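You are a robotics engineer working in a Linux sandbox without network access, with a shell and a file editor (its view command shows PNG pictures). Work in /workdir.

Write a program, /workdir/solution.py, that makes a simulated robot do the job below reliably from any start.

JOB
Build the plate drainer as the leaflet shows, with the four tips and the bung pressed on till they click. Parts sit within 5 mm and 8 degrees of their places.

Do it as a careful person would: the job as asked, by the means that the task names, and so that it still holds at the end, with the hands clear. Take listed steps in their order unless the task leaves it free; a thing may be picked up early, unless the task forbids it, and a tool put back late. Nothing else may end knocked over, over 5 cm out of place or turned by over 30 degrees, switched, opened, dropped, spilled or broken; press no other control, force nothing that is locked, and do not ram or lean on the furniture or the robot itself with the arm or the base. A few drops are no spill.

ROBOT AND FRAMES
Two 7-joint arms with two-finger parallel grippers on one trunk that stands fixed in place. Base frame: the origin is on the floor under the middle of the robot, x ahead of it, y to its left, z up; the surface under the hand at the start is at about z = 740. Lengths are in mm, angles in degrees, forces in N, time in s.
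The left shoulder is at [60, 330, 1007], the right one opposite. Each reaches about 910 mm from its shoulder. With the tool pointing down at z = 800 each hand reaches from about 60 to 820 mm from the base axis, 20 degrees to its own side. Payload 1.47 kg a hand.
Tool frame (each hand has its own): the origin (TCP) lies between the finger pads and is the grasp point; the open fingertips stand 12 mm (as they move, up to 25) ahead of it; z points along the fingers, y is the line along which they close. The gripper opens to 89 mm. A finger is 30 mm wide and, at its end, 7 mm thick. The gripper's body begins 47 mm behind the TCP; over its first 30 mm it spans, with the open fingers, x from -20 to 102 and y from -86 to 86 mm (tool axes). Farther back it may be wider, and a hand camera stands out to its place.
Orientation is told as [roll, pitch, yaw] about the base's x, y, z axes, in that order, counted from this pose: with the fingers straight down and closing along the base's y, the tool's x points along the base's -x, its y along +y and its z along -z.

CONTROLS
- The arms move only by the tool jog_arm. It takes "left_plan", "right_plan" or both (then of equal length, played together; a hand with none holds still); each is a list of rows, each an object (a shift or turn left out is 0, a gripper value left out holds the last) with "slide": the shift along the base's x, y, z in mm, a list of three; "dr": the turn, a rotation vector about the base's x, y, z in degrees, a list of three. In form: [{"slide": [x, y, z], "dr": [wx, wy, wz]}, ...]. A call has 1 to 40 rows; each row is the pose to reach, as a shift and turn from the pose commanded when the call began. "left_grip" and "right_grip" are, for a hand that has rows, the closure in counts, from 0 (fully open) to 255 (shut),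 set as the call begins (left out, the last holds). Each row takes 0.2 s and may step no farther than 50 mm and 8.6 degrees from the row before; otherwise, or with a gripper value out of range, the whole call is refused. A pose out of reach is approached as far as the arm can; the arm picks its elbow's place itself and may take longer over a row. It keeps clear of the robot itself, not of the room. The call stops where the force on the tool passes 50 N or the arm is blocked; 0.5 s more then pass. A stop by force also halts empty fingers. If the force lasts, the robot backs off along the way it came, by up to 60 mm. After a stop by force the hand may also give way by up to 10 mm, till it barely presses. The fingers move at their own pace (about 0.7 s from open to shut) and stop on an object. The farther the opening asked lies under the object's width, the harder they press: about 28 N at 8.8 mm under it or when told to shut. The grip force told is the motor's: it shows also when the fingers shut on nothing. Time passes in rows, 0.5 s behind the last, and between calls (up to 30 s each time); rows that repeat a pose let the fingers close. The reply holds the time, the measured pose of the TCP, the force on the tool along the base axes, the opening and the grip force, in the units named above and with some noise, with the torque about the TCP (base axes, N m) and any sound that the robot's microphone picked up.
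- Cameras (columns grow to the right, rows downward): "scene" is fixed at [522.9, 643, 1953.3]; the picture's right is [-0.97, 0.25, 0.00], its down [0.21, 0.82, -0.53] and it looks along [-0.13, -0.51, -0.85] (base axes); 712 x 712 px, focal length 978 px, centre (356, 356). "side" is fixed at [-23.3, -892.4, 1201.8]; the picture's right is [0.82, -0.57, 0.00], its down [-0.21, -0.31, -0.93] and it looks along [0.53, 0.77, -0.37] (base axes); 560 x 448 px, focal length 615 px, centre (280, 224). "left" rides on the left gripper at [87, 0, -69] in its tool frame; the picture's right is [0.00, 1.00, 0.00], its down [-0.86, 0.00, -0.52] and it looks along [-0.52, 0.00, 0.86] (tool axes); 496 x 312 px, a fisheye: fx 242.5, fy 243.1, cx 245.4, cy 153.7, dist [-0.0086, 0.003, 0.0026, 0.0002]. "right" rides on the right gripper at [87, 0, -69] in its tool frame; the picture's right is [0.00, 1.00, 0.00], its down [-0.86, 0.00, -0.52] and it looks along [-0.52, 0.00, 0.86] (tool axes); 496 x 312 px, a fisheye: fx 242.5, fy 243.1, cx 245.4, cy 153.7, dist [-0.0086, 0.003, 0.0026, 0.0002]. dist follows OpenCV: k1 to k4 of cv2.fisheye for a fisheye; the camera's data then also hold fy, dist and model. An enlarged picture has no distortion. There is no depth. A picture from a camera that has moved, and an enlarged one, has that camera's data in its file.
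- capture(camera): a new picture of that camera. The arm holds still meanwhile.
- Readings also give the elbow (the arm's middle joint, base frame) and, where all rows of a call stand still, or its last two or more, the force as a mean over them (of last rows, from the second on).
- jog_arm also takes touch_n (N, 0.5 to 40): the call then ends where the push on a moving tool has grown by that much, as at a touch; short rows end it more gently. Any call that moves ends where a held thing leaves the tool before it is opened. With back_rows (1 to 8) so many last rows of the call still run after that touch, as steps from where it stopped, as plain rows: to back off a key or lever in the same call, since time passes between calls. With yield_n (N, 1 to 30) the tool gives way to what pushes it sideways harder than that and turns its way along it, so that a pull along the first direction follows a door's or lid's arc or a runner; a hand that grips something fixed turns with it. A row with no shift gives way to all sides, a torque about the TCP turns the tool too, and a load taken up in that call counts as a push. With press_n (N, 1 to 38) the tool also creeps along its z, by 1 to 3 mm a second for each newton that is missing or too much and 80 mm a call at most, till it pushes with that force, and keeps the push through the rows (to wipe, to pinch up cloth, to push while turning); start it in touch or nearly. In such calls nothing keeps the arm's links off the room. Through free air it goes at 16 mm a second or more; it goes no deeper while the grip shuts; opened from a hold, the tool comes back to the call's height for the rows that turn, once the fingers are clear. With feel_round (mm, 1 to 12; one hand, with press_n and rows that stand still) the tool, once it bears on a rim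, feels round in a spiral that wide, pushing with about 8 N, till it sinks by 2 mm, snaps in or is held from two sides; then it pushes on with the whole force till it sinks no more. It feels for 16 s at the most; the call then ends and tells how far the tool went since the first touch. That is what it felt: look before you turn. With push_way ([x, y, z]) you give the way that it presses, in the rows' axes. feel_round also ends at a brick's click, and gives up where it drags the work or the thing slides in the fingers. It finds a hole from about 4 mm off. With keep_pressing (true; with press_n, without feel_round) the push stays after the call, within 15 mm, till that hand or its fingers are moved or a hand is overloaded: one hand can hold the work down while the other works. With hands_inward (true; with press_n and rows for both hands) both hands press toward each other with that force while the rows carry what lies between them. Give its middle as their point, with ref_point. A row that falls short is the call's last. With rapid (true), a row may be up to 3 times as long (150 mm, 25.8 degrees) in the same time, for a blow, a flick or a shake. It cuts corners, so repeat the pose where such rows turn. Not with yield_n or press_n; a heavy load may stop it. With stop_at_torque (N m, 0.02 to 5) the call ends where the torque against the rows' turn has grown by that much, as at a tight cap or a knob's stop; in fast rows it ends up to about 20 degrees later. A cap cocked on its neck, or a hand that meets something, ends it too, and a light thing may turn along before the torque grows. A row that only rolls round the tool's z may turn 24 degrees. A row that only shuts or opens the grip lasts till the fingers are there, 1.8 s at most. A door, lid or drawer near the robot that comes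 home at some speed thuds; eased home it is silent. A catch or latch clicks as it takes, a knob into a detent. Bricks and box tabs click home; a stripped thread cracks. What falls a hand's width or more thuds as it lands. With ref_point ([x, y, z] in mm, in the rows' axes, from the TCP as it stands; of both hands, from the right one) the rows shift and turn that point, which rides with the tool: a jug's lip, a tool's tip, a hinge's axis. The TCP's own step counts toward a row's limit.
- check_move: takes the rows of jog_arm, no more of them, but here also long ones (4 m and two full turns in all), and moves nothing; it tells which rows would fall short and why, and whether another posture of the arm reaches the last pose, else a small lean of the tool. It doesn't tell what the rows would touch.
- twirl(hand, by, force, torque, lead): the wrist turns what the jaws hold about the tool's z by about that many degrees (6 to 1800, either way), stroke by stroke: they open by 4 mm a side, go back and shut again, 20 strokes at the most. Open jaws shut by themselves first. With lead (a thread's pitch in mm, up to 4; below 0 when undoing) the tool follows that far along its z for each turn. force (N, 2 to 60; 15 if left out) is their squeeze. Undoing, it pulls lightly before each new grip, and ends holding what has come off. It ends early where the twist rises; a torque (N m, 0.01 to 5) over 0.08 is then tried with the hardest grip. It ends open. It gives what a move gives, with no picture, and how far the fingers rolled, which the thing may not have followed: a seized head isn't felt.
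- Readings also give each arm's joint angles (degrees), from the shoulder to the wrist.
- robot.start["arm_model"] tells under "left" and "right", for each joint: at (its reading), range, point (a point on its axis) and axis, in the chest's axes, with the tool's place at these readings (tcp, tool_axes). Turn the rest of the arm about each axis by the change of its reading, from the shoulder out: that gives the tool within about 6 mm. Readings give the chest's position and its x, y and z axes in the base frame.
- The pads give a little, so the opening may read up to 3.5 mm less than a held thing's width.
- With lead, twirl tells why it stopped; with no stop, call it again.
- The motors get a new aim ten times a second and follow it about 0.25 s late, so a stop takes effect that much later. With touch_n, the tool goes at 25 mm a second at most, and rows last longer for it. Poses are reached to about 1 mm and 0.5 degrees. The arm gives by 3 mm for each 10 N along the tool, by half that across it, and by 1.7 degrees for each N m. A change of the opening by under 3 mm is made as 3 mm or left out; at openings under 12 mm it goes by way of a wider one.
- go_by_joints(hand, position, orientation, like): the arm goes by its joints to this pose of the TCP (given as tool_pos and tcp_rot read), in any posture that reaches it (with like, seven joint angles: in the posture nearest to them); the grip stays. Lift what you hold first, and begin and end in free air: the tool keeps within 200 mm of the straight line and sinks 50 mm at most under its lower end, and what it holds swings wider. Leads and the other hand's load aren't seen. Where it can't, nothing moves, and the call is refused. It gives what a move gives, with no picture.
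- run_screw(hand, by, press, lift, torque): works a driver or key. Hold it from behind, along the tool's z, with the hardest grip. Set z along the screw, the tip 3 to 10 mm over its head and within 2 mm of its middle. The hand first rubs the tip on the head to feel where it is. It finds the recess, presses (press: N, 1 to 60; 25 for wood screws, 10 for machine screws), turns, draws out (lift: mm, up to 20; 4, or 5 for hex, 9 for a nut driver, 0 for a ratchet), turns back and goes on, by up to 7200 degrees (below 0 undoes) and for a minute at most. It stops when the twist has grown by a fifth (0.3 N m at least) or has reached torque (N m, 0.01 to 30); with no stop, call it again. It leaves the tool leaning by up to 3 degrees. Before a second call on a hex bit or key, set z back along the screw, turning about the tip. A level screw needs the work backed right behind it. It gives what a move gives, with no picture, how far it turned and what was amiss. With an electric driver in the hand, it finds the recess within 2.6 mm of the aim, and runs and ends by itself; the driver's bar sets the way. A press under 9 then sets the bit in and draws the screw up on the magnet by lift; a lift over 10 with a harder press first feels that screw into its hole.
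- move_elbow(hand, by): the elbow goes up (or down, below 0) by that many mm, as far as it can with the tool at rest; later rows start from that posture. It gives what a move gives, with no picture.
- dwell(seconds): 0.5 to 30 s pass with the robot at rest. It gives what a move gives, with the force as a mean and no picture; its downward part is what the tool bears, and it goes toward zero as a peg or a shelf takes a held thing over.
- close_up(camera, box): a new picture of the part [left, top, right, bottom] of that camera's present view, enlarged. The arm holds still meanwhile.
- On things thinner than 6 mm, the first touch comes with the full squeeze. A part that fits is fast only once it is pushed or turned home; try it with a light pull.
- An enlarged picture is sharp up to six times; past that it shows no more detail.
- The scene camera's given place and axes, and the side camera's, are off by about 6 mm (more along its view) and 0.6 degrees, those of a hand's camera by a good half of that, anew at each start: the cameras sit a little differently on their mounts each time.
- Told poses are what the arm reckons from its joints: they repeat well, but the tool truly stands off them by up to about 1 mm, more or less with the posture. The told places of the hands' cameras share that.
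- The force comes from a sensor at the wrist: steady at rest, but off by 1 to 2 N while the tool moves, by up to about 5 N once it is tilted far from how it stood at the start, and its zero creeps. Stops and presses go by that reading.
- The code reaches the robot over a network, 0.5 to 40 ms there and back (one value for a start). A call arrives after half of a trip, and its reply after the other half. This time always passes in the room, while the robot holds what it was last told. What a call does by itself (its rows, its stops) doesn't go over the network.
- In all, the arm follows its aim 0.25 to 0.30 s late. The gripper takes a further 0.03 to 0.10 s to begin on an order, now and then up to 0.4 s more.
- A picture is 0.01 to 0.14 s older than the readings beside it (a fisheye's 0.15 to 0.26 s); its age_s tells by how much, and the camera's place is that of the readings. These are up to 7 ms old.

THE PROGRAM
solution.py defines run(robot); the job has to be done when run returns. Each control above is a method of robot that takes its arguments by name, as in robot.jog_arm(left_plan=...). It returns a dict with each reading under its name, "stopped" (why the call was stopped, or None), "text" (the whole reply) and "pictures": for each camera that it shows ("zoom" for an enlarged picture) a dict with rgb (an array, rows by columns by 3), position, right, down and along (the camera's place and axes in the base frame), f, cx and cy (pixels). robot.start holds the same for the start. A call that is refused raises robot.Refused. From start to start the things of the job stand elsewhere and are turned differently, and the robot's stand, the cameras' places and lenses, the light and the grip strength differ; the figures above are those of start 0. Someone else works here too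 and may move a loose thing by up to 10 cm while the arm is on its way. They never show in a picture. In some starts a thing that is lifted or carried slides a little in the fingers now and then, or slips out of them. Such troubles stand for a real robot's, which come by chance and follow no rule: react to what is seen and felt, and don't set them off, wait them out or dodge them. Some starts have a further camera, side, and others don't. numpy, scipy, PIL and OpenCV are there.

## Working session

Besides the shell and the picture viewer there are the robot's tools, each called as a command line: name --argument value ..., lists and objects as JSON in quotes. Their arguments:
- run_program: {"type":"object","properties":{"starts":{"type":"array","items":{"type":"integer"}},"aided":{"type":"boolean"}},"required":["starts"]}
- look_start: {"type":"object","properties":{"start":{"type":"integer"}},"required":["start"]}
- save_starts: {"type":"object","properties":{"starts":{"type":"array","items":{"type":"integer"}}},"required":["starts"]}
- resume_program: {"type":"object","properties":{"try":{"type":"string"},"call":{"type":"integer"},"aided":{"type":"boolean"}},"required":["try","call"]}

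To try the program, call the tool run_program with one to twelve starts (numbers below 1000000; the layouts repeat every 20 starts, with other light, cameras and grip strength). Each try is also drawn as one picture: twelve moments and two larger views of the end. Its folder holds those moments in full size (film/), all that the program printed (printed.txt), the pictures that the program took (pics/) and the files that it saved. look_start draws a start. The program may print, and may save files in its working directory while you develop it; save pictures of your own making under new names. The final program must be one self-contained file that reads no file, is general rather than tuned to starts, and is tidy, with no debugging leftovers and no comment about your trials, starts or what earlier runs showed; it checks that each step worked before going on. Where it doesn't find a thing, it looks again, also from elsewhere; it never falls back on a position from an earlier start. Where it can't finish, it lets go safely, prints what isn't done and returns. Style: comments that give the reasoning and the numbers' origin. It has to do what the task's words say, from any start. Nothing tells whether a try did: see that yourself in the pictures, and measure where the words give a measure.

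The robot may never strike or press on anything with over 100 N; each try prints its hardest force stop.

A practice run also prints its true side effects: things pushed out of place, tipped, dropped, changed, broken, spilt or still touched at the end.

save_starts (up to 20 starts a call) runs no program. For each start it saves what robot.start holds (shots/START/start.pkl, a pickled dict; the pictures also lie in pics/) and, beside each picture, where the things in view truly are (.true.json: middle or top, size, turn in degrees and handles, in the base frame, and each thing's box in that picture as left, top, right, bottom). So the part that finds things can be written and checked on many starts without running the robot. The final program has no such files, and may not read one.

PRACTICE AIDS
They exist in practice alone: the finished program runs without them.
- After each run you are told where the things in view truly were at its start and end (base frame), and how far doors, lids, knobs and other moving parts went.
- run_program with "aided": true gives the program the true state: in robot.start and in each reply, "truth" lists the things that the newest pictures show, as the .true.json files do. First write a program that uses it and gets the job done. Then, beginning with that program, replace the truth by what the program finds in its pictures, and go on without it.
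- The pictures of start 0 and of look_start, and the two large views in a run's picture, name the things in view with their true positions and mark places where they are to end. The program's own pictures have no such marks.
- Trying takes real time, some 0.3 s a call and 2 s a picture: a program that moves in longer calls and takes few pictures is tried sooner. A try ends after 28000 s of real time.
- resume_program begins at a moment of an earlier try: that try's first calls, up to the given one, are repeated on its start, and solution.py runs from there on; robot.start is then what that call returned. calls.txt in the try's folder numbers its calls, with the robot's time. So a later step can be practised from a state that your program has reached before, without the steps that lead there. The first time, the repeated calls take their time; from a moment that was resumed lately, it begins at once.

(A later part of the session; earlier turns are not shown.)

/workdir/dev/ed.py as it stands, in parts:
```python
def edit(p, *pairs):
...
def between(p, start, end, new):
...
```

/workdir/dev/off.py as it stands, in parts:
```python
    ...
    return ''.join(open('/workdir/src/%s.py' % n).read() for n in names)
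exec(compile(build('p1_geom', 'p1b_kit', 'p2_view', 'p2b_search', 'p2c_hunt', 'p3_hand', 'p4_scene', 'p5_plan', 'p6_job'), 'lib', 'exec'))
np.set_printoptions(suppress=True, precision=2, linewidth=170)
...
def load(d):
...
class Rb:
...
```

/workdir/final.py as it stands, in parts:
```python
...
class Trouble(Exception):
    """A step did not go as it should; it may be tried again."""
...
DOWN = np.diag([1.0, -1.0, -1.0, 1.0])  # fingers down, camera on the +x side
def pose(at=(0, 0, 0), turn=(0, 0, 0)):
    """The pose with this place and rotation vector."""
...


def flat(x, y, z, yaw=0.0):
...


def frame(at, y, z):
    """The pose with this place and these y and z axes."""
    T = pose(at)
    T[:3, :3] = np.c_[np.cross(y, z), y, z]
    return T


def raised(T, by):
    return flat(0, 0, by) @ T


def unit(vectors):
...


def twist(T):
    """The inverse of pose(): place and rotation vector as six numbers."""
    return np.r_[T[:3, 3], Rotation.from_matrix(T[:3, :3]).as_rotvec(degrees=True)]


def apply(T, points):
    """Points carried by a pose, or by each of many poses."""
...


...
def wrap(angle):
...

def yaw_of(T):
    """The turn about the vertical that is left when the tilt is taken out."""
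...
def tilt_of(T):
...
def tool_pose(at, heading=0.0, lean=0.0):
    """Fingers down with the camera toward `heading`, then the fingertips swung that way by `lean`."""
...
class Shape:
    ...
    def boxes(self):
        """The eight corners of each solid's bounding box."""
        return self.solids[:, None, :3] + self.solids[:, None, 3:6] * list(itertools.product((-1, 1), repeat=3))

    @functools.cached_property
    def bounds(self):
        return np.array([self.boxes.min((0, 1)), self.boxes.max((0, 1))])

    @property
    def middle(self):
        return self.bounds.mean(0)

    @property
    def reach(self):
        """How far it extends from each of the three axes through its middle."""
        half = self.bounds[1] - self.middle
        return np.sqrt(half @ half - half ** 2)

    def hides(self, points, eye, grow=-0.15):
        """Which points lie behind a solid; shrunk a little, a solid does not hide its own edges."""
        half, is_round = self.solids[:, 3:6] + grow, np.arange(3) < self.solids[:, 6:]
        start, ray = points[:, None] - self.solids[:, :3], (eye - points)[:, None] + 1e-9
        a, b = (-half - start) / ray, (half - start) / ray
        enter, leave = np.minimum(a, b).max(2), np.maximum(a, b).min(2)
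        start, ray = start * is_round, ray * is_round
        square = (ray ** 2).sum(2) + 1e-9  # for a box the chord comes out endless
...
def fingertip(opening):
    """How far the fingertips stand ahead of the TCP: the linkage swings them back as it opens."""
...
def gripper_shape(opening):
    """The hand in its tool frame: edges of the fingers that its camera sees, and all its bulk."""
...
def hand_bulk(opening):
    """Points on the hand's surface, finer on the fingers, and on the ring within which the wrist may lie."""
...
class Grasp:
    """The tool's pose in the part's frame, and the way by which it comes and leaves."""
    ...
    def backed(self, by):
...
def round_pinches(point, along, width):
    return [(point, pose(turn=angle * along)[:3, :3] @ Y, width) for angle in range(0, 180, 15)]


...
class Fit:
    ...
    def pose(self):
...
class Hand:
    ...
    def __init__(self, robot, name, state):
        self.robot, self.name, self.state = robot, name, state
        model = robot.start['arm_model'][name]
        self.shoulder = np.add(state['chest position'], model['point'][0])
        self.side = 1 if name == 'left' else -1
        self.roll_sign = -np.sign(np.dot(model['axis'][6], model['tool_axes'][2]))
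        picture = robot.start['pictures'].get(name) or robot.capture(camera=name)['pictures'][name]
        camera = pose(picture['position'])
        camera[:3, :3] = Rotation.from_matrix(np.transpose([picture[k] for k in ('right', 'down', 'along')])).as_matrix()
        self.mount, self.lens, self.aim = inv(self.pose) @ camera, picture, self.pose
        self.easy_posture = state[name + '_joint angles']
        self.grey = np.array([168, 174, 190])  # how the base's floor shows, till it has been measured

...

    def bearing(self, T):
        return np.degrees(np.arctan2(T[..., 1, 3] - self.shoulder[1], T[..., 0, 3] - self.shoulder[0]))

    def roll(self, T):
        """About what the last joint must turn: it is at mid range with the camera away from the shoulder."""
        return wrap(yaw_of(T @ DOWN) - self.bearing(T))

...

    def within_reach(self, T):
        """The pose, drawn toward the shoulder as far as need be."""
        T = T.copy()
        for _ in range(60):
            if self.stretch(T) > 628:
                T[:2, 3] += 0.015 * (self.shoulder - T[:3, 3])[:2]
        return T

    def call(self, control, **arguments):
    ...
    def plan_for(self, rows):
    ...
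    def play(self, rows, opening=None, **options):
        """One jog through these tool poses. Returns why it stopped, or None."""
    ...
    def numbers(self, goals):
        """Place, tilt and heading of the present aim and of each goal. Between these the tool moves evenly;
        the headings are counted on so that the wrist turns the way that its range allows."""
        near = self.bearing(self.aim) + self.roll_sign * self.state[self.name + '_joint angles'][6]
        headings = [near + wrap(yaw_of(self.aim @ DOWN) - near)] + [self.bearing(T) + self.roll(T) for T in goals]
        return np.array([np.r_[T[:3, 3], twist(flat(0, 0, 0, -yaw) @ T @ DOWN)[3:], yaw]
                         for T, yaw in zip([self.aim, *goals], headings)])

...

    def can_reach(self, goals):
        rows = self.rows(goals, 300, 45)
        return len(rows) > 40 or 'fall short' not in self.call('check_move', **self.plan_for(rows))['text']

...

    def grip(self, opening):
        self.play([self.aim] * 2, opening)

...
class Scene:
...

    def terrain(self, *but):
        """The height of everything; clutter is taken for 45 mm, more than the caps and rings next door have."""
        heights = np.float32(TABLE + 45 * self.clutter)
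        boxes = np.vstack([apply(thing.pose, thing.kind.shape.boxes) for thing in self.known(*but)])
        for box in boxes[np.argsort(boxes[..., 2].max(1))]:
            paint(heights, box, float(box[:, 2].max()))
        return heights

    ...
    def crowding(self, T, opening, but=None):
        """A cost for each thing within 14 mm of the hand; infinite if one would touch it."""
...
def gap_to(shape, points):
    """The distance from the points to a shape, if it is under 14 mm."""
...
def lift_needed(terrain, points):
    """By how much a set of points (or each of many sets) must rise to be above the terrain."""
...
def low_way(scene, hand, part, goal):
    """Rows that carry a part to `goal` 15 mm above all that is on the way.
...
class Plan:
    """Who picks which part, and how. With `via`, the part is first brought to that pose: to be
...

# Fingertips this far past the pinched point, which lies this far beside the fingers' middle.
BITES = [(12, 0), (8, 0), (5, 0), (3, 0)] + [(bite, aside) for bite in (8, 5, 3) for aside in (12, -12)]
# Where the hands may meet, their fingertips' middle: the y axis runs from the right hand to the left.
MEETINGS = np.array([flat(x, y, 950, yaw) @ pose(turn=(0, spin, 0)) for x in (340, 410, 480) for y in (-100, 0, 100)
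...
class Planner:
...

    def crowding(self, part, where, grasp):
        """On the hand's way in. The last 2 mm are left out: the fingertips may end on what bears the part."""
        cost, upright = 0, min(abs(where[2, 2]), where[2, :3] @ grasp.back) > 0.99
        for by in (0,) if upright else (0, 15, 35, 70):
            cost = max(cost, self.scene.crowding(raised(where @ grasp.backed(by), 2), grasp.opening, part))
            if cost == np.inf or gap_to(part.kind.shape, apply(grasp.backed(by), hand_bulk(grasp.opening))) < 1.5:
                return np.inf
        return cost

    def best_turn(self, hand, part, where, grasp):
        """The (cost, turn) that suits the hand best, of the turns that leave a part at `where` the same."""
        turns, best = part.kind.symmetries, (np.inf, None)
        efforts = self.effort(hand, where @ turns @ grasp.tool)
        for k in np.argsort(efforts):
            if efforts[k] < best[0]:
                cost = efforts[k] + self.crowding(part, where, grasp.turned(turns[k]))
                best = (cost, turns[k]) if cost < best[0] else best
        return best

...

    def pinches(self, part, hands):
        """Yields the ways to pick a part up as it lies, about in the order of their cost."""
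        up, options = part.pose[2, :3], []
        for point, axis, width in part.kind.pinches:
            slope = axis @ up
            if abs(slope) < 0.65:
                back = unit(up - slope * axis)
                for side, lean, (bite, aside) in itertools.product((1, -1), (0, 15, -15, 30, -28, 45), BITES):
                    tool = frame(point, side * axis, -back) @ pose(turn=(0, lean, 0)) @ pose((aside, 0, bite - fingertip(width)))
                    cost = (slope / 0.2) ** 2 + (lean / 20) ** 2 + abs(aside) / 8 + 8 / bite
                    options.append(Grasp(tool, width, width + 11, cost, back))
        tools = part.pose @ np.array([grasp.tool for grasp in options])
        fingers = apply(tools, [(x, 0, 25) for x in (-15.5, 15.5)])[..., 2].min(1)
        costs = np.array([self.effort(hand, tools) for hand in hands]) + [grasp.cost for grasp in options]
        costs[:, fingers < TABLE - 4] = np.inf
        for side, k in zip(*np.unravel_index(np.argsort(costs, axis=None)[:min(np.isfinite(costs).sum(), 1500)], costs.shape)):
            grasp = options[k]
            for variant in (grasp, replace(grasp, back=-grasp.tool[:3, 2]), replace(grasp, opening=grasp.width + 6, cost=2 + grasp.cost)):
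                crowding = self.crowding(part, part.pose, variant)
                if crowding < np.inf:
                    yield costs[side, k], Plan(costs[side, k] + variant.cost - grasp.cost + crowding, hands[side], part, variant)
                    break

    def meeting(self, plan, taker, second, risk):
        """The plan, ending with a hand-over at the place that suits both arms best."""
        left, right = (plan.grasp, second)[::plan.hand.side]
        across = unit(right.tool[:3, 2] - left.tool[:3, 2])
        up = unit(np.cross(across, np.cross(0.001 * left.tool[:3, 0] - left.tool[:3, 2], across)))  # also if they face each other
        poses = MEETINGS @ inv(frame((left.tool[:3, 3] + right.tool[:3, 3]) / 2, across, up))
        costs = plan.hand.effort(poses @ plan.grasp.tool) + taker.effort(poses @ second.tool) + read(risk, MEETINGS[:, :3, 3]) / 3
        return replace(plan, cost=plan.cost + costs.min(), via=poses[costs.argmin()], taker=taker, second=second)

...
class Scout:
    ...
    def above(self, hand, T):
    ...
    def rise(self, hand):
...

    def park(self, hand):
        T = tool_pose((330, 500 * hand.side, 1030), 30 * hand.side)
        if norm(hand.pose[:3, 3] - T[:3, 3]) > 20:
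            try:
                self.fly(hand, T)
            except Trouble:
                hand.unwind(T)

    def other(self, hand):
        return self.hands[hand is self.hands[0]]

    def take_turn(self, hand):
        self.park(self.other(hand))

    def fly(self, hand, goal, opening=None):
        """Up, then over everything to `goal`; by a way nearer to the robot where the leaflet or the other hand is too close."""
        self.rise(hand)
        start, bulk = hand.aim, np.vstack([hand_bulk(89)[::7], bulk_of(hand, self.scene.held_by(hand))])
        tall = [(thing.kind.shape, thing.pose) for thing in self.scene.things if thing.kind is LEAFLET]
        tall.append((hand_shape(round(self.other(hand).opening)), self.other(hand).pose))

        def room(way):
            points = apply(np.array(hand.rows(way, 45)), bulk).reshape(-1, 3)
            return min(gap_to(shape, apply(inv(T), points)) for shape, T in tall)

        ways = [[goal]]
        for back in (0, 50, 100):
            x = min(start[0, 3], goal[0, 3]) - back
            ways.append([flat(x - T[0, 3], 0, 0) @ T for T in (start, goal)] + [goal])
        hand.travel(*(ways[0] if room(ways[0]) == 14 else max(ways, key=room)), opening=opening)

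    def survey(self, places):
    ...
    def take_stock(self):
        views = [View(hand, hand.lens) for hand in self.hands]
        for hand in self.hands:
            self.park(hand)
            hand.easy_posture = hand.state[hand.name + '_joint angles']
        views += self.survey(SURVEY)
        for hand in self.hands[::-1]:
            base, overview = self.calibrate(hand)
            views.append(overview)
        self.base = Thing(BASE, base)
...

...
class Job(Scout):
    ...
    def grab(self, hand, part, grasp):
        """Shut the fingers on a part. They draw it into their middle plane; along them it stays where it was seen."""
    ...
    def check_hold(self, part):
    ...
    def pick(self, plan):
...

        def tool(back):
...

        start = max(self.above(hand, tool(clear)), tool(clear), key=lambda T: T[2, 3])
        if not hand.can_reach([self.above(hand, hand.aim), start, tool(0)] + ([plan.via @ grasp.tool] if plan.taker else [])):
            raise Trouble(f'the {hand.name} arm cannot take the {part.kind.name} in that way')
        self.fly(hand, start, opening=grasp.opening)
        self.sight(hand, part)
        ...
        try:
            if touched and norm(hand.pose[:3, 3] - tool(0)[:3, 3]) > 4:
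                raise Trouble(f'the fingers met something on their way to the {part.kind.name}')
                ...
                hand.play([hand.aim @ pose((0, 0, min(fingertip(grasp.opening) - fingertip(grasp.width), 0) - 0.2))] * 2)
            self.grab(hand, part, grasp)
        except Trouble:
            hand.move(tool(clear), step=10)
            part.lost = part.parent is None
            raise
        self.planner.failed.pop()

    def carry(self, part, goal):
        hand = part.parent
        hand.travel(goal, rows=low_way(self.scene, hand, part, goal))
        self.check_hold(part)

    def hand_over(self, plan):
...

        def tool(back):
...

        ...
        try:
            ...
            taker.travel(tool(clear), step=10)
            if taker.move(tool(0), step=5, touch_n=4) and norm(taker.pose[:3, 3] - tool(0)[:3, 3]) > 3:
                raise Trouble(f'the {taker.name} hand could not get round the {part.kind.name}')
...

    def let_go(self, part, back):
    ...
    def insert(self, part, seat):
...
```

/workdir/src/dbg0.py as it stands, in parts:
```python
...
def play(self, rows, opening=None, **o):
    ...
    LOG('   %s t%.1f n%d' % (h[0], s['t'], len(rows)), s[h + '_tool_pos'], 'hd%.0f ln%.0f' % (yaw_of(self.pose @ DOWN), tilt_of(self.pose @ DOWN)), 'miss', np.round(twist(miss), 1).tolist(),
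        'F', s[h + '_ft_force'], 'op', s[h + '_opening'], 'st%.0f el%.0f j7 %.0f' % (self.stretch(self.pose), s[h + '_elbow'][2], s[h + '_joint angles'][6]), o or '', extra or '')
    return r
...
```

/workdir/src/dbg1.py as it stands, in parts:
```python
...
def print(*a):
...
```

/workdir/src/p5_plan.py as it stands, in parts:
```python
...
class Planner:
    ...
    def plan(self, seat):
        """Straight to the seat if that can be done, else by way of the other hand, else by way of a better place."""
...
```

run_program --starts '[4]'

```text
start 4: the program ran to its end; ended at 73 s after 24 calls; force stops 0; side effects: none; picture: runs/022_start4/film.png
truly, at the start (base frame, mm): drip base middle [468.0, 17.0, 754.0], turned -87.0 degrees; hoop rail middle [273.0, 136.0, 751.0], turned -88.0 degrees; hoop rail middle [264.0, -120.0, 751.0], turned -100.0 degrees; plate hoop middle [389.0, 289.0, 798.0], turned -3.0 degrees; plate hoop middle [423.0, 287.0, 798.0], turned -3.0 degrees; plate hoop middle [457.0, 285.0, 798.0], turned -3.0 degrees; plate hoop middle [491.0, 284.0, 798.0], turned -3.0 degrees; plate hoop middle [525.0, 282.0, 798.0], turned -3.0 degrees; plate hoop middle [559.0, 280.0, 798.0], turned -3.0 degrees; glass prong middle [406.0, -213.0, 801.0], turned -88.0 degrees; glass prong middle [450.0, -211.0, 801.0], turned -88.0 degrees; glass prong middle [494.0, -209.0, 801.0], turned -88.0 degrees; glass prong middle [538.0, -207.0, 801.0], turned -88.0 degrees; cutlery holder middle [681.0, -219.0, 784.0], turned 106.0 degrees; cutlery divider middle [361.0, -315.0, 795.0], turned -83.0 degrees; cutlery divider middle [397.0, -311.0, 795.0], turned -83.0 degrees
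truly, at the end (base frame, mm): drip base middle [468.0, 17.0, 754.0], turned -87.0 degrees; hoop rail middle [273.0, 136.0, 751.0], turned -88.0 degrees; hoop rail middle [264.0, -120.0, 751.0], turned -100.0 degrees; plate hoop middle [389.0, 289.0, 798.0], turned -3.0 degrees; plate hoop middle [423.0, 287.0, 798.0], turned -3.0 degrees; plate hoop middle [457.0, 285.0, 798.0], turned -3.0 degrees; plate hoop middle [491.0, 284.0, 798.0], turned -3.0 degrees; plate hoop middle [525.0, 282.0, 798.0], turned -3.0 degrees; plate hoop middle [559.0, 280.0, 798.0], turned -3.0 degrees; glass prong middle [406.0, -213.0, 801.0], turned -88.0 degrees; glass prong middle [450.0, -211.0, 801.0], turned -88.0 degrees; glass prong middle [494.0, -209.0, 801.0], turned -88.0 degrees; glass prong middle [538.0, -207.0, 801.0], turned -88.0 degrees; cutlery holder middle [681.0, -219.0, 784.0], turned 106.0 degrees; cutlery divider middle [361.0, -315.0, 795.0], turned -83.0 degrees; cutlery divider middle [397.0, -311.0, 795.0], turned -83.0 degrees
-20, 0, 120, 0, 70, 0] -> [-29.6, -31.2, -2.0, 135.3, -1.2, 76.1, -1.1] dt 4.4 [0.6, -0.2, 0.1, 0.2, -0.1, 0.1] None []
left [-32, -20, 0, 120, 170, -70, 170] -> [-29.6, -31.3, -2.0, 135.3, -1.2, 76.1, -1.1] dt 0.7 [0.3, 0.2, 0.2, 0.2, -0.2, 0.1] None []
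left [-32, -20, 0, 120, 0, 70, 0] -> [-29.6, -31.3, -2.0, 135.3, -1.2, 76.1, -1.1] dt 0.8 [0.3, 0.2, 0.2, 0.2, -0.2, 0.1] None []
left [175, -75, -84, 80, -76, 98, 77] -> [143.0, -71.3, -74.4, 101.4, -68.0, 100.8, 69.0] dt 4.1 [0.4, 0.4, -0.1, 0.0, -0.2, 0.1] None []
left [-32, -20, 0, 120, 0, 70, 0] -> [-29.5, -31.3, -2.1, 135.3, -1.3, 76.2, -1.0] dt 4.1 [0.1, -0.3, 0.2, 0.1, -0.2, 0.0] None []
left [-100, 42, 111, 112, 140, -86, -135] -> [-38.9, 97.7, 118.6, 153.3, 58.9, -80.7, -118.8] dt 4.0 [0.2, 0.3, -0.1, 0.1, 0.2, -0.1] None []
left [-32, -20, 0, 120, 0, 70, 0] -> [-29.7, -31.6, -2.0, 135.5, -1.1, 76.0, -1.1] dt 4.0 [-0.4, -0.2, 0.0, 0.0, 0.1, -0.1] None []
left hand would fall short: row 1 (row 1: the arm is stretched; short by 337.0 mm and 12.0 degrees; no clear posture reaches the last pose from here)
right [-16.7, -32.1, -12.3, 135.1, -6.4, 76.8, 4.1]
right [-32, -20, 0, 120, 0, 70, 0] -> [-28.2, -31.6, -3.2, 135.5, -1.6, 76.0, -0.7] dt 1.0 [-0.2, -0.1, -0.5, 0.1, 0.1, -0.2] None []
right [170, 20, -170, 120, 0, 70, 0] -> [135.5, 32.0, -170.2, 135.4, 5.2, 76.3, -7.3] dt 4.3 [-0.2, 0.0, 0.0, -0.1, -0.1, 0.1] None []
right [-32, -20, 0, 120, 0, 70, 0] -> [-27.8, -31.4, -3.5, 135.3, -1.9, 76.2, -0.2] dt 4.6 [-0.2, 0.3, -0.2, 0.0, -0.1, 0.1] None []
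right [-32, -20, 0, 120, 170, -70, 170] -> [-29.7, -31.4, -2.0, 135.3, -1.0, 76.1, -1.1] dt 0.8 [-0.2, 0.1, -0.4, 0.0, -0.1, 0.1] None []
right [-32, -20, 0, 120, 0, 70, 0] -> [-28.1, -31.4, -3.3, 135.3, -1.8, 76.2, -0.4] dt 0.8 [-0.2, 0.3, -0.3, 0.0, -0.1, 0.1] None []
right [175, -75, -84, 80, -76, 98, 77] -> [142.3, -69.1, -75.6, 101.8, -66.4, 99.0, 68.7] dt 4.0 [-0.4, -0.3, -0.2, -0.2, -0.0, 0.1] None []
right [-32, -20, 0, 120, 0, 70, 0] -> [-27.9, -31.5, -3.5, 135.4, -1.8, 76.1, -0.4] dt 4.1 [-0.3, 0.3, 0.0, 0.0, -0.1, 0.0] None []
right [-100, 42, 111, 112, 140, -86, -135] -> [-39.4, 97.3, 118.6, 153.2, 59.5, -80.0, -118.6] dt 4.2 [0.2, 0.1, -0.0, 0.1, 0.1, 0.3] None []
right [-32, -20, 0, 120, 0, 70, 0] -> [-28.0, -31.8, -3.4, 135.7, -1.7, 75.8, -0.3] dt 4.4 [-0.7, 0.0, 0.1, 0.1, 0.2, 0.1] None []
right hand would fall short: row 1 (row 1: the arm is stretched; short by 335.0 mm and 12.0 degrees; no clear posture reaches the last pose from here)
```

```bash
cd /workdir && cp -r src src_bak_021 && cat dev/ed.py && python3 - <<'E'
import sys; sys.path.insert(0,'dev')
from ed import *
edit('p3_hand',
("        self.easy_posture = state[name + '_joint angles']\n", ""),
("""    def bearing(self, T):""", """    @property
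    def joints(self):
        return self.state[self.name + '_joint angles']

    @property
    def strained(self):
        \"\"\"Joints 1 and 3 wind up against each other as the hand goes round and round, and the wrist may flip over.\"\"\"
        return max(abs(self.joints[k]) for k in (0, 2, 4)) > 120 or self.joints[5] < 0

    def bearing(self, T):"""))
between('p3_hand', "    def roll(self, T):", "    def within_reach", '''    def posture(self, T):
        """The stretch from shoulder to wrist, and the angles of joints 5 to 7 if the elbow is up.

        By the arm model the upper arm is 298 mm long and the forearm 351 mm, with its axis 13 degrees
        steeper than that line; the wrist lies 247 mm behind the TCP and 76 mm off the tool's axis.
        """
        x, z = T[..., :3, 0], T[..., :3, 2]
        behind = T[..., :3, 3] - 247 * z - self.shoulder
        forearm = unit(behind) - 0.7 * Z
        for _ in range(3):
            hinge = unit(np.cross(forearm, z))
            wrist = behind - 76 * np.cross(z, hinge)
            stretch, level = norm(wrist, axis=-1), unit(wrist * (1, 1, 0))
            pitch = np.arcsin(wrist[..., 2] / stretch) - np.radians(13) \\
                - np.arccos(np.minimum((351 ** 2 + stretch ** 2 - 298 ** 2) / (2 * 351 * stretch), 1))
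            forearm = level * np.cos(pitch)[..., None] + Z * np.sin(pitch)[..., None]
        roll = np.degrees(np.arctan2((x * hinge).sum(-1), (x * np.cross(z, hinge)).sum(-1)))
        return stretch, angle_between(hinge, np.cross(Z, level)), angle_between(forearm, z), roll

    def roll(self, T):
        return self.posture(T)[3]

    def effort(self, T):
        """A cost that grows toward the ends of the arm's reach (139 to 649 mm to the wrist) and of the wrist's turns.
        With joint 6 straight the wrist would flip over."""
        stretch, swivel, bend, roll = self.posture(T)
        body, tilt = T[..., :2, 3] - 120 * T[..., :2, 2], tilt_of(T @ DOWN)
        apart = norm(body - self.shoulder[:2] * (1, -1), axis=-1)  # the other shoulder is in the way within 200 mm
        excesses = (stretch - 560) / 35, (330 - stretch) / 45, (300 - apart) / 40, (swivel - 50) / 15, (35 - bend) / 12, (bend - 115) / 12
        cost = sum(np.maximum(excess, 0) ** 2 for excess in excesses) + (roll / 105) ** 4 + (tilt / 55) ** 4
        possible = (165 < stretch) & (stretch < 636) & (apart > 220) & (swivel < 95) & (bend > 12) & (abs(roll) < 150) & (tilt < 95)
        return np.where(possible, cost, np.inf)

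''')
edit('p3_hand',
("if self.stretch(T) > 628:", "if self.posture(T)[0] > 628:"),
("""        near = self.bearing(self.aim) + self.roll_sign * self.state[self.name + '_joint angles'][6]
        headings = [near + wrap(yaw_of(self.aim @ DOWN) - near)] + [self.bearing(T) + self.roll(T) for T in goals]
""", """        poses = np.array([self.aim, *goals])
        near = self.bearing(poses) + np.r_[self.roll_sign * self.joints[6], self.roll(poses[1:])]
        headings = near + wrap(yaw_of(poses @ DOWN) - near)
"""),
("""        return np.array([np.r_[T[:3, 3], twist(flat(0, 0, 0, -yaw) @ T @ DOWN)[3:], yaw]
                         for T, yaw in zip([self.aim, *goals], headings)])""",
"""        return np.array([np.r_[T[:3, 3], twist(flat(0, 0, 0, -yaw) @ T @ DOWN)[3:], yaw] for T, yaw in zip(poses, headings)])"""))
between('p3_hand', "    def can_reach", "    def grip(", '''    def can_follow(self, rows):
        """From its present posture; a check takes 40 rows at most."""
        return 'fall short' not in self.call('check_move', **self.plan_for(rows[::-1 - len(rows) // 40][::-1]))['text']

    def missed(self, T):
        return norm(self.pose[:3, 3] - T[:3, 3])

    def follow(self, rows, opening=None, **options):
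        """Returns why it stopped, or None."""
        for k in range(0, len(rows), 21):  # 21 rows turn by less than 180 degrees
            if self.play(rows[k:k + 21], opening, **options):
                return self.state['stopped']
            if self.missed(rows[k:k + 21][-1]) > 20:
                return 'out of reach'
        return None

    def move(self, *goals, step=45.0, **options):
        return self.follow(self.rows(goals, step), **options)

    def travel(self, *goals, rows=None, step=45.0, opening=None):
        """A move through free air, which has to arrive."""
        stopped = self.follow(rows or self.rows(goals, step), opening)
        if not stopped and self.missed(goals[-1]) > 4:
            stopped = self.move(goals[-1], step=step)
        if stopped or self.missed(goals[-1]) > 4:
            raise Trouble(f'the {self.name} hand did not arrive ({stopped or "out of reach"})')

    def unwind(self):
        """To its place of rest by the joints, into the posture that has the elbow up and all joints near mid range."""
        if self.aim[2, 3] < self.rest[2, 3] - 20:  # the tool may sink by 50 mm on the way
            self.move(raised(self.aim, self.rest[2, 3] - self.aim[2, 3]))
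        angles = Rotation.from_matrix(self.rest[:3, :3] * (-1, 1, -1)).as_euler('xyz', degrees=True)
        self.state.update(self.call('go_by_joints', hand=self.name, position=self.rest[:3, 3].tolist(),
                                    orientation=angles.tolist(), like=[-30, -30, 0, 135, 0, 75, 0]))
        self.aim = self.pose

''')
edit('p3_hand', ("        self.roll_sign =", "        self.rest = tool_pose((330, 500 * self.side, 1030), 30 * self.side)  # out of the other hand's way\n        self.roll_sign ="))
edit('p1_geom', ("def twist(T):", '''def angle_between(a, b):
    return np.degrees(np.arccos(np.clip((a * b).sum(-1), -1, 1)))


def twist(T):'''))
between('p6_job', "    def park(self, hand):", "    def other(self", '''    def park(self, hand):
        if hand.missed(hand.rest) > 20:
            self.rise(hand)
            if hand.can_follow(rows := self.way(hand, hand.rest)):
                hand.travel(hand.rest, rows=rows)
        if hand.strained or hand.missed(hand.rest) > 20:
            hand.unwind()

    def refresh(self, hand):
        self.park(hand)
        hand.unwind()

''')
between('p6_job', "    def fly(self, hand, goal", "        start, bulk =", '''    def way(self, hand, goal):
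        """Rows over everything to `goal`; nearer to the robot where the leaflet or the other hand is too close."""
''')
edit('p6_job',
("""        hand.travel(*(ways[0] if room(ways[0]) == 14 else max(ways, key=room)), opening=opening)
""", """        return hand.rows(ways[0] if room(ways[0]) == 14 else max(ways, key=room), 45)

    def fly(self, hand, goal, opening=None):
        \"\"\"An arm that falls short of a row strays from its way, so each way is checked first.\"\"\"
        self.rise(hand)
        if not hand.can_follow(rows := self.way(hand, goal)):
            self.refresh(hand)
            if not hand.can_follow(rows := self.way(hand, goal)):
                raise Trouble(f'the {hand.name} hand cannot get there')
        hand.travel(goal, rows=rows, opening=opening)
"""),
("""            self.park(hand)
            hand.easy_posture = hand.state[hand.name + '_joint angles']
""", """            self.refresh(hand)
"""),
("""        if not hand.can_reach([self.above(hand, hand.aim), start, tool(0)] + ([plan.via @ grasp.tool] if plan.taker else [])):
            raise Trouble(f'the {hand.name} arm cannot take the {part.kind.name} in that way')
""", """        stops = [start, tool(0)] + ([] if plan.via is None else [plan.via @ grasp.tool])
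        if hand.strained or not hand.can_follow(hand.rows(stops, 45)):
            self.refresh(hand)
            if not hand.can_follow(hand.rows(stops, 45)):
                raise Trouble(f'the {hand.name} arm cannot take the {part.kind.name} in that way')
"""),
("""            self.grab(hand, part, grasp)
        except Trouble:
            hand.move(tool(clear), step=10)""", """            self.grab(hand, part, grasp)
            if part.fallen:
                self.work_loose(part)
        except Trouble:
            hand.move(tool(clear), step=10)"""),
("""    def carry(self, part, goal):
        hand = part.parent
        hand.travel(goal, rows=low_way(self.scene, hand, part, goal))
        self.check_hold(part)
""", '''    def work_loose(self, part):
        """Lift a fallen part a little. No part weighs 1 N: if the hand then bears more, something else has come along."""
        hand = part.parent
        start, force = hand.aim, hand.force
        hand.move(raised(start, 12), step=4, touch_n=6)
        self.check_hold(part)
        if hand.missed(raised(start, 12)) > 4 or norm(hand.force - force) > 2.5:
            hand.move(start, step=4)
            self.let_go(part, 0)
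            raise Trouble(f'the {part.kind.name} is caught')

    def carry(self, part, goal):
        hand = part.parent
        rows = low_way(self.scene, hand, part, goal)
        if not hand.can_follow(rows):
            self.rise(hand)
            self.fly(hand, self.above(hand, goal))
            rows = hand.rows([goal], 18)
        hand.travel(goal, rows=rows)
        self.check_hold(part)
'''),
("if touched and norm(hand.pose[:3, 3] - tool(0)[:3, 3]) > 4:", "if touched and hand.missed(tool(0)) > 4:"),
("and norm(taker.pose[:3, 3] - tool(0)[:3, 3]) > 3:", "and taker.missed(tool(0)) > 3:"))
edit('dbg0', ("'st%.0f el%.0f j7 %.0f' % (self.stretch(self.pose), s[h + '_elbow'][2], s[h + '_joint angles'][6])", "'J%s P%s' % (np.int32(self.joints).tolist(), np.int32(self.posture(self.pose)).tolist())"))
E
grep -n "aside = np.degrees" src/p5_plan.py
```

```text
def edit(p, *pairs):
    p='/workdir/src/'+p; s=open(p).read()
    for a,b in pairs:
        assert s.count(a)==1,(a,s.count(a)); s=s.replace(a,b)
    open(p,'w').write(s)
def between(p, start, end, new):
    p='/workdir/src/'+p; s=open(p).read(); i=s.index(start); j=s.index(end,i) if end else len(s)
    open(p,'w').write(s[:i]+new+s[j:])
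218:        aside = np.degrees(np.arccos((unit(target - cameras[:, :3, 3]) * cameras[:, :3, 2]).sum(1)))Traceback (most recent call last):
  File "<stdin>", line 3, in <module>
  File "/workdir/dev/ed.py", line 2, in edit
    p='/workdir/src/'+p; s=open(p).read()
                           ~~~~^^^
FileNotFoundError: [Errno 2] No such file or directory: '/workdir/src/p3_hand'
```

```bash
cd /workdir && sed -i "s#p='/workdir/src/'+p;#p='/workdir/src/'+p.removesuffix('.py')+'.py';#" dev/ed.py && grep -l "def work_loose" /tmp/bash_jobs.1000/*/* 2>/dev/null; ls -t /tmp/bash_jobs.1000/ | head -3; ls /tmp/bash_jobs.1000/$(ls -t /tmp/bash_jobs.1000/ | head -1)
```

```text
a34251e1b296
eb2866c979ec
pid
stderr
stdout
waiter
```

```bash
cd /workdir && cat > tmp/edit.py <<'E'
import sys; sys.path.insert(0,'dev')
from ed import *
edit('p3_hand',
("        self.easy_posture = state[name + '_joint angles']\n", ""),
("""    def bearing(self, T):""", """    @property
    def joints(self):
        return self.state[self.name + '_joint angles']

    @property
    def strained(self):
        \"\"\"Joints 1 and 3 wind up against each other as the hand goes round and round, and the wrist may flip over.\"\"\"
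        return max(abs(self.joints[k]) for k in (0, 2, 4)) > 120 or self.joints[5] < 0

    def bearing(self, T):"""))
between('p3_hand', "    def roll(self, T):", "    def within_reach", '''    def posture(self, T):
        """The stretch from shoulder to wrist, and the angles of joints 5 to 7 if the elbow is up.

        By the arm model the upper arm is 298 mm long and the forearm 351 mm, with its axis 13 degrees
        steeper than that line; the wrist lies 247 mm behind the TCP and 76 mm off the tool's axis.
        """
        x, z = T[..., :3, 0], T[..., :3, 2]
        behind = T[..., :3, 3] - 247 * z - self.shoulder
        forearm = unit(behind) - 0.7 * Z
        for _ in range(3):
            hinge = unit(np.cross(forearm, z))
            wrist = behind - 76 * np.cross(z, hinge)
            stretch, level = norm(wrist, axis=-1), unit(wrist * (1, 1, 0))
            pitch = np.arcsin(wrist[..., 2] / stretch) - np.radians(13) \\
                - np.arccos(np.minimum((351 ** 2 + stretch ** 2 - 298 ** 2) / (2 * 351 * stretch), 1))
            forearm = level * np.cos(pitch)[..., None] + Z * np.sin(pitch)[..., None]
        roll = np.degrees(np.arctan2((x * hinge).sum(-1), (x * np.cross(z, hinge)).sum(-1)))
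        return stretch, angle_between(hinge, np.cross(Z, level)), angle_between(forearm, z), roll

    def roll(self, T):
        return self.posture(T)[3]

    def effort(self, T):
        """A cost that grows toward the ends of the arm's reach (139 to 649 mm to the wrist) and of the wrist's turns.
        With joint 6 straight the wrist would flip over."""
        stretch, swivel, bend, roll = self.posture(T)
        body, tilt = T[..., :2, 3] - 120 * T[..., :2, 2], tilt_of(T @ DOWN)
        apart = norm(body - self.shoulder[:2] * (1, -1), axis=-1)  # the other shoulder is in the way within 200 mm
        excesses = (stretch - 560) / 35, (330 - stretch) / 45, (300 - apart) / 40, (swivel - 50) / 15, (35 - bend) / 12, (bend - 115) / 12
        cost = sum(np.maximum(excess, 0) ** 2 for excess in excesses) + (roll / 105) ** 4 + (tilt / 55) ** 4
        possible = (165 < stretch) & (stretch < 636) & (apart > 220) & (swivel < 95) & (bend > 12) & (abs(roll) < 150) & (tilt < 95)
        return np.where(possible, cost, np.inf)

''')
edit('p3_hand',
("if self.stretch(T) > 628:", "if self.posture(T)[0] > 628:"),
("""        near = self.bearing(self.aim) + self.roll_sign * self.state[self.name + '_joint angles'][6]
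        headings = [near + wrap(yaw_of(self.aim @ DOWN) - near)] + [self.bearing(T) + self.roll(T) for T in goals]
""", """        poses = np.array([self.aim, *goals])
        near = self.bearing(poses) + np.r_[self.roll_sign * self.joints[6], self.roll(poses[1:])]
        headings = near + wrap(yaw_of(poses @ DOWN) - near)
"""),
("""        return np.array([np.r_[T[:3, 3], twist(flat(0, 0, 0, -yaw) @ T @ DOWN)[3:], yaw]
                         for T, yaw in zip([self.aim, *goals], headings)])""",
"""        return np.array([np.r_[T[:3, 3], twist(flat(0, 0, 0, -yaw) @ T @ DOWN)[3:], yaw] for T, yaw in zip(poses, headings)])"""))
between('p3_hand', "    def can_reach", "    def grip(", '''    def can_follow(self, rows):
        """From its present posture; a check takes 40 rows at most."""
        return 'fall short' not in self.call('check_move', **self.plan_for(rows[::-1 - len(rows) // 40][::-1]))['text']

    def missed(self, T):
        return norm(self.pose[:3, 3] - T[:3, 3])

    def follow(self, rows, opening=None, **options):
        """Returns why it stopped, or None."""
        for k in range(0, len(rows), 21):  # 21 rows turn by less than 180 degrees
            if self.play(rows[k:k + 21], opening, **options):
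                return self.state['stopped']
            if self.missed(rows[k:k + 21][-1]) > 20:
                return 'out of reach'
        return None

    def move(self, *goals, step=45.0, **options):
        return self.follow(self.rows(goals, step), **options)

    def travel(self, *goals, rows=None, step=45.0, opening=None):
        """A move through free air, which has to arrive."""
        stopped = self.follow(rows or self.rows(goals, step), opening)
        if not stopped and self.missed(goals[-1]) > 4:
            stopped = self.move(goals[-1], step=step)
        if stopped or self.missed(goals[-1]) > 4:
            raise Trouble(f'the {self.name} hand did not arrive ({stopped or "out of reach"})')

    def unwind(self):
        """To its place of rest by the joints, into the posture that has the elbow up and all joints near mid range."""
        if self.aim[2, 3] < self.rest[2, 3] - 20:  # the tool may sink by 50 mm on the way
            self.move(raised(self.aim, self.rest[2, 3] - self.aim[2, 3]))
        angles = Rotation.from_matrix(self.rest[:3, :3] * (-1, 1, -1)).as_euler('xyz', degrees=True)
        self.state.update(self.call('go_by_joints', hand=self.name, position=self.rest[:3, 3].tolist(),
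                                    orientation=angles.tolist(), like=[-30, -30, 0, 135, 0, 75, 0]))
        self.aim = self.pose

''')
edit('p3_hand', ("        self.roll_sign =", "        self.rest = tool_pose((330, 500 * self.side, 1030), 30 * self.side)  # out of the other hand's way\n        self.roll_sign ="))
edit('p1_geom', ("def twist(T):", '''def angle_between(a, b):
    return np.degrees(np.arccos(np.clip((a * b).sum(-1), -1, 1)))


def twist(T):'''))
edit('p5_plan', ("np.degrees(np.arccos((unit(target - cameras[:, :3, 3]) * cameras[:, :3, 2]).sum(1)))", "angle_between(unit(target - cameras[:, :3, 3]), cameras[:, :3, 2])"))
between('p6_job', "    def park(self, hand):", "    def other(self", '''    def park(self, hand):
        if hand.missed(hand.rest) > 20:
            self.rise(hand)
            if hand.can_follow(rows := self.way(hand, hand.rest)):
                hand.travel(hand.rest, rows=rows)
        if hand.strained or hand.missed(hand.rest) > 20:
            hand.unwind()

    def refresh(self, hand):
        self.park(hand)
        hand.unwind()

''')
between('p6_job', "    def fly(self, hand, goal", "        start, bulk =", '''    def way(self, hand, goal):
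        """Rows over everything to `goal`; nearer to the robot where the leaflet or the other hand is too close."""
''')
edit('p6_job',
("""        hand.travel(*(ways[0] if room(ways[0]) == 14 else max(ways, key=room)), opening=opening)
""", """        return hand.rows(ways[0] if room(ways[0]) == 14 else max(ways, key=room), 45)

    def fly(self, hand, goal, opening=None):
        \"\"\"An arm that falls short of a row strays from its way, so each way is checked first.\"\"\"
        self.rise(hand)
        if not hand.can_follow(rows := self.way(hand, goal)):
            self.refresh(hand)
            if not hand.can_follow(rows := self.way(hand, goal)):
                raise Trouble(f'the {hand.name} hand cannot get there')
        hand.travel(goal, rows=rows, opening=opening)
"""),
("""            self.park(hand)
            hand.easy_posture = hand.state[hand.name + '_joint angles']
""", """            self.refresh(hand)
"""),
("""        if not hand.can_reach([self.above(hand, hand.aim), start, tool(0)] + ([plan.via @ grasp.tool] if plan.taker else [])):
            raise Trouble(f'the {hand.name} arm cannot take the {part.kind.name} in that way')
""", """        stops = [start, tool(0)] + ([] if plan.via is None else [plan.via @ grasp.tool])
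        if hand.strained or not hand.can_follow(hand.rows(stops, 45)):
            self.refresh(hand)
            if not hand.can_follow(hand.rows(stops, 45)):
                raise Trouble(f'the {hand.name} arm cannot take the {part.kind.name} in that way')
"""),
("""            self.grab(hand, part, grasp)
        except Trouble:
            hand.move(tool(clear), step=10)""", """            self.grab(hand, part, grasp)
            if part.fallen:
                self.work_loose(part)
        except Trouble:
            hand.move(tool(clear), step=10)"""),
("""    def carry(self, part, goal):
        hand = part.parent
        hand.travel(goal, rows=low_way(self.scene, hand, part, goal))
        self.check_hold(part)
""", '''    def work_loose(self, part):
        """Lift a fallen part a little. No part weighs 1 N: if the hand then bears more, something else has come along."""
        hand = part.parent
        start, force = hand.aim, hand.force
        hand.move(raised(start, 12), step=4, touch_n=6)
        self.check_hold(part)
        if hand.missed(raised(start, 12)) > 4 or norm(hand.force - force) > 2.5:
            hand.move(start, step=4)
            self.let_go(part, 0)
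            raise Trouble(f'the {part.kind.name} is caught')

    def carry(self, part, goal):
        hand = part.parent
        rows = low_way(self.scene, hand, part, goal)
        if not hand.can_follow(rows):
            self.fly(hand, self.above(hand, goal))
            rows = hand.rows([goal], 18)
        hand.travel(goal, rows=rows)
        self.check_hold(part)
'''),
("if touched and norm(hand.pose[:3, 3] - tool(0)[:3, 3]) > 4:", "if touched and hand.missed(tool(0)) > 4:"),
("and norm(taker.pose[:3, 3] - tool(0)[:3, 3]) > 3:", "and taker.missed(tool(0)) > 3:"))
edit('dbg0', ("'st%.0f el%.0f j7 %.0f' % (self.stretch(self.pose), s[h + '_elbow'][2], s[h + '_joint angles'][6])", "'J%s P%s' % (np.int32(self.joints).tolist(), np.int32(self.posture(self.pose)).tolist())"))
E
python3 tmp/edit.py && python3 - <<'E'
import sys; sys.path.insert(0,'/workdir/dev')
from mock import *
for st in (0,1,3,7,13,19):
    r=Rb(); r.start=pickle.load(open('/workdir/shots/%d/start.pkl'%st,'rb')); j=Job(r)
    for h in j.hands: print(h.joints,np.round(h.posture(h.pose)),h.roll_sign, np.round(h.posture(h.rest)), np.round(h.posture(h.rest@pose(turn=(0,0,-40)))))
E
```

```text
[10.4, 6.7, 22.7, 106.8, -3.0, 67.0, -145.9] [ 484.    0.   67. -148.] 1.0 [363.   0.  76.  -2.] [363.   0.  76.  38.]
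[74.0, -40.0, -43.6, 127.8, -26.4, 84.2, -139.2] [391.   0.  76. 165.] -1.0 [363.   0.  76.   2.] [363.   0.  76.  42.]
[97.3, -50.0, -63.4, 119.3, -43.3, 89.0, -133.8] [ 419.    0.   70. -171.] 1.0 [363.   0.  76.  -2.] [363.   0.  76.  38.]
[38.9, -7.0, -10.3, 120.7, -1.4, 66.1, -150.7] [429.   0.  66. 152.] -1.0 [363.   0.  76.   2.] [363.   0.  76.  42.]
[55.4, -9.5, -25.7, 115.5, -4.2, 73.1, -148.6] [ 450.    0.   73. -152.] 1.0 [363.   0.  76.  -2.] [363.   0.  76.  38.]
[76.6, -37.9, -44.4, 124.5, -25.6, 85.0, -138.7] [406.   0.  78. 164.] -1.0 [363.   0.  76.   2.] [363.   0.  76.  42.]
[-34.5, -13.6, 15.8, 123.0, 3.9, 70.1, 159.6] [419.   0.  70. 163.] 1.0 [363.   0.  76.  -2.] [363.   0.  76.  38.]
[23.4, 15.8, 17.2, 86.2, -4.8, 78.7, -139.1] [553.   0.  78. 142.] -1.0 [363.   0.  76.   2.] [363.   0.  76.  42.]
[70.1, -25.3, -41.5, 125.1, -17.0, 75.0, -144.0] [ 407.    0.   72. -159.] 1.0 [363.   0.  76.  -2.] [363.   0.  76.  38.]
[45.5, -14.2, -7.1, 116.4, -1.7, 77.6, -141.0] [446.   0.  77. 143.] -1.0 [363.   0.  76.   2.] [363.   0.  76.  42.]
[9.4, 0.5, 6.7, 113.6, 0.0, 65.9, -163.9] [ 458.    0.   66. -164.] 1.0 [363.   0.  76.  -2.] [363.   0.  76.  38.]
[92.4, -44.2, -55.0, 117.8, -34.8, 91.0, -134.0] [430.   0.  78. 167.] -1.0 [363.   0.  76.   2.] [363.   0.  76.  42.]
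```

```bash
cd /workdir && cat > tmp/edit.py <<'E'
import sys; sys.path.insert(0,'dev')
from ed import *
between('p5_plan', "# Fingertips this far past", "# Where the hands may meet", "")
between('p5_plan', "    def crowding(self, part, where, grasp):", "    def best_turn", '''    def crowding(self, part, where, grasp):
        """On the hand's way in and once it has shut. The last 2 mm are left out: the fingertips may end on what bears the part."""
        cost, upright = 0, min(abs(where[2, 2]), where[2, :3] @ grasp.back) > 0.99
        for by in (0,) if upright else (0, 15, 35, 70):
            cost = max(cost, self.scene.crowding(raised(where @ grasp.backed(by), 2), grasp.opening, part))
            if cost == np.inf or gap_to(part.kind.shape, apply(grasp.backed(by), hand_bulk(grasp.opening))) < 1.5:
                return np.inf
        if part.fallen and self.scene.crowding(raised(where @ grasp.tool, 2), grasp.width, part) == np.inf:
            return np.inf
        return cost

''')
between('p5_plan', "    def pinches(self, part, hands):", "    def meeting(", '''    def pinches(self, part, hands):
        """Yields the ways to pick a part up as it lies, about in the order of their cost.

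        They are drawn at random: the hand leans, the fingertips `bite` past the pinched point, which lies
        `aside` of the fingers' middle, and the fingers open by more or less `slack`.
        """
        random, count, up = np.random.default_rng(len(self.failed)), 40000, part.pose[2, :3]
        points, axes, widths = map(np.array, zip(*part.kind.pinches))
        odds = np.exp(-(axes @ up / 0.3) ** 2) * (abs(axes @ up) < 0.65)
        k = random.choice(len(odds), count, p=odds / odds.sum())
        axes, widths, slope = axes[k] * random.choice([-1, 1], (count, 1)), widths[k], axes[k] @ up
        lean, bite, aside = random.uniform((-35, 2, -13), (55, 12, 13), (count, 3)).T
        slack, backs = random.choice([5, 8, 11], count), unit(np.cross(axes, np.cross(up, axes)))
        tools = frame(points[k], axes, Rotation.from_rotvec(lean[:, None] * axes, degrees=True).apply(-backs))
        tools[:, :3, 3] += aside[:, None] * tools[:, :3, 0] + (bite - fingertip(widths))[:, None] * tools[:, :3, 2]
        own = (slope / 0.2) ** 2 + (lean / 20) ** 2 + abs(aside) / 8 + 8 / bite + (11 - slack) / 2.5
        costs = np.array([self.effort(hand, part.pose @ tools) for hand in hands]) + own
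        terrain = self.scene.terrain(part, clutter=0)
        for opening in np.unique(widths + slack):  # the map of heights quickly sorts out those that collide
            rest = np.flatnonzero((widths + slack == opening) & np.isfinite(costs).any(0))
            for bulk in (gripper_shape(opening).boxes.reshape(-1, 3), hand_bulk(opening)[::5]):
                hit = lift_needed(terrain, apply(part.pose @ tools[rest], bulk)) > 1.5
                costs[:, rest[hit]], rest = np.inf, rest[~hit]
        for side, k in zip(*np.unravel_index(np.argsort(costs, axis=None)[:min(np.isfinite(costs).sum(), 800)], costs.shape)):
            for back in (backs[k], -tools[k, :3, 2]):
                grasp = Grasp(tools[k], widths[k], widths[k] + slack[k], own[k], back)
                if (crowding := self.crowding(part, part.pose, grasp)) < np.inf:
                    yield costs[side, k], Plan(costs[side, k] + crowding, hands[side], part, grasp)
                    break

''')
between('p1_geom', "def frame(at, y, z):", "def raised", '''def frame(at, y, z):
    """The pose with this place and these y and z axes, or many such poses."""
    T = np.zeros(np.shape(at)[:-1] + (4, 4))
    T[..., :3, :], T[..., 3, 3] = np.stack([np.cross(y, z), y, z, at], -1), 1
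    return T


''')
edit('p4_scene', ("def terrain(self, *but):", "def terrain(self, *but, clutter=45):"), ("TABLE + 45 * self.clutter", "TABLE + clutter * self.clutter"))
edit('p1b_kit', ("for angle in range(0, 180, 15)]", "for angle in range(0, 180, 5)]"))
E
python3 tmp/edit.py; (timeout 550 python3 tmp/x1.py '[0,2,3,4,7,9,11,13,15,18,19,24,26,1,5,6]' prong > tmp/o0 2>&1 &  timeout 550 python3 tmp/x1.py '[0,7,8,15,18,27,1,2]' tip > tmp/o1 2>&1;  timeout 200 python3 tmp/x1.py '[11,19,20,29,1]' hoop >> tmp/o1 2>&1; wait); cat tmp/o0 tmp/o1
```

```text
prong 8/16 #0 r43H(37) 2s | #2 **no hand can [477.  32. 753.] pinches 0 2s | #3 **no hand can [ 635. -160.  745.] pinches 0 1s | #4 r10H(22) 2s | #7 **no hand can [ 540. -140.  752.] pinches 0 1s | #9 **no hand can [682. -98. 752.] pinches 0 1s | #11 r50S(24)>l43(2) 3s | #13 **no hand can [622. -60. 752.] pinches 0 1s | #15 **no hand can [472.  73. 753.] pinches 0 1s | #18 l10H(20) 3s | #19 **no hand can [ 588. -269.  745.] pinches 0 1s | #24 **no hand can [604. -48. 753.] pinches 0 1s | #26 r10H(21) 2s | #1 l4H(9) 2s | #5 r9H(12) 2s | #6 l0S(3)>r4H(9) 23s
tip 2/8 #0 **no hand can [621. 158. 748.] pinches 0 2s | #7 **no hand can [620.  99. 756.] pinches 0 2s | #8 l6H(43) 8s | #15 **no hand can [471. 112. 756.] pinches 0 2s | #18 **no hand can [504.  70. 756.] pinches 0 2s | #27 **no hand can [417.  13. 756.] pinches 0 2s | #1 r7S(9)>l2S(8)>l2S(8)>l2S(8)>l2S(8) 192s | #2 l12S(18)>r6H(19) 50s
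hoop 3/5 #11 **no hand can [627. -57. 742.] pinches 0 1s | #19 l18H(17) 2s | #20 l27H(32) 2s | #29 **no hand can [578. 170. 742.] pinches 0 1s | #1 l1H(9) 2s
```

```bash
cd /workdir && cat > tmp/edit.py <<'E'
import sys; sys.path.insert(0,'dev')
from ed import *
between('p5_plan', "        for side, k in zip(*np.unravel_index", "    def meeting(", '''        # Of pinches that are much alike, the cheapest that fits stands for all.
        families = np.rint(np.c_[tools[:, :3, 1], points[k] / 4, lean / 15, aside / 13, bite > 4.5])
        tries = collections.Counter()
        for side, n in zip(*np.unravel_index(np.argsort(costs, axis=None)[:np.isfinite(costs).sum()], costs.shape)):
            family = side, *families[n]
            tries[family] += 1
            for back in (backs[n], -tools[n, :3, 2]) if tries[family] < 4 else ():
                grasp = Grasp(tools[n], widths[n], widths[n] + slack[n], own[n], back)
                if (crowding := self.crowding(part, part.pose, grasp)) < np.inf:
                    tries[family] = np.inf
                    yield costs[side, n], Plan(costs[side, n] + crowding, hands[side], part, grasp)
                    break

''')
E
python3 tmp/edit.py; (timeout 550 python3 tmp/x1.py '[1,2,3,4,5,6,9,10,11,12]' tip > tmp/o0 2>&1 &  timeout 550 python3 tmp/x1.py 'range(6)' bung holder rail divider > tmp/o1 2>&1; wait); cat tmp/o0 tmp/o1
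```

```text
tip 9/10 #1 r8H(18) 22s | #2 l15H(30) 20s | #3 l8H(22) 32s | #4 l0S(16)>l4S(8)>r8H(13) 80s | #5 l43H(28) 10s | #6 l5S(16)>r8H(15) 40s | #9 l14S(10)>l1S(7)>l0S(7)>l0S(7)>l0S(7) 147s | #10 l8H(19) 28s | #11 l23H(29) 25s | #12 r8H(21) 42s
bung 6/6 #0 r0H(19) 3s | #1 r4S(15)>r10H(9) 10s | #2 l43H(29) 10s | #3 l20H(29) 8s | #4 r10H(14) 6s | #5 l27H(27) 13s
holder 5/6 #0 r23H(14) 21s | #1 r3H(8) 3s | #2 r39H(26) 17s | #3 r2H(7) 2s | #4 **no hand can [ 767. -297.  768.] pinches 0 29s | #5 r6H(9) 2s
rail 6/6 #0 l2H(9) 2s | #1 l1H(8) 2s | #2 r1H(7) 2s | #3 r1H(8) 2s | #4 r6H(9) 2s | #5 r1H(8) 2s
divider 5/6 #0 **no hand can [ 581. -288.  742.] pinches 0 1s | #1 r0H(15) 6s | #2 r0H(10) 4s | #3 l8H(13) 5s | #4 l0H(11) 3s | #5 r0H(15) 5s
```

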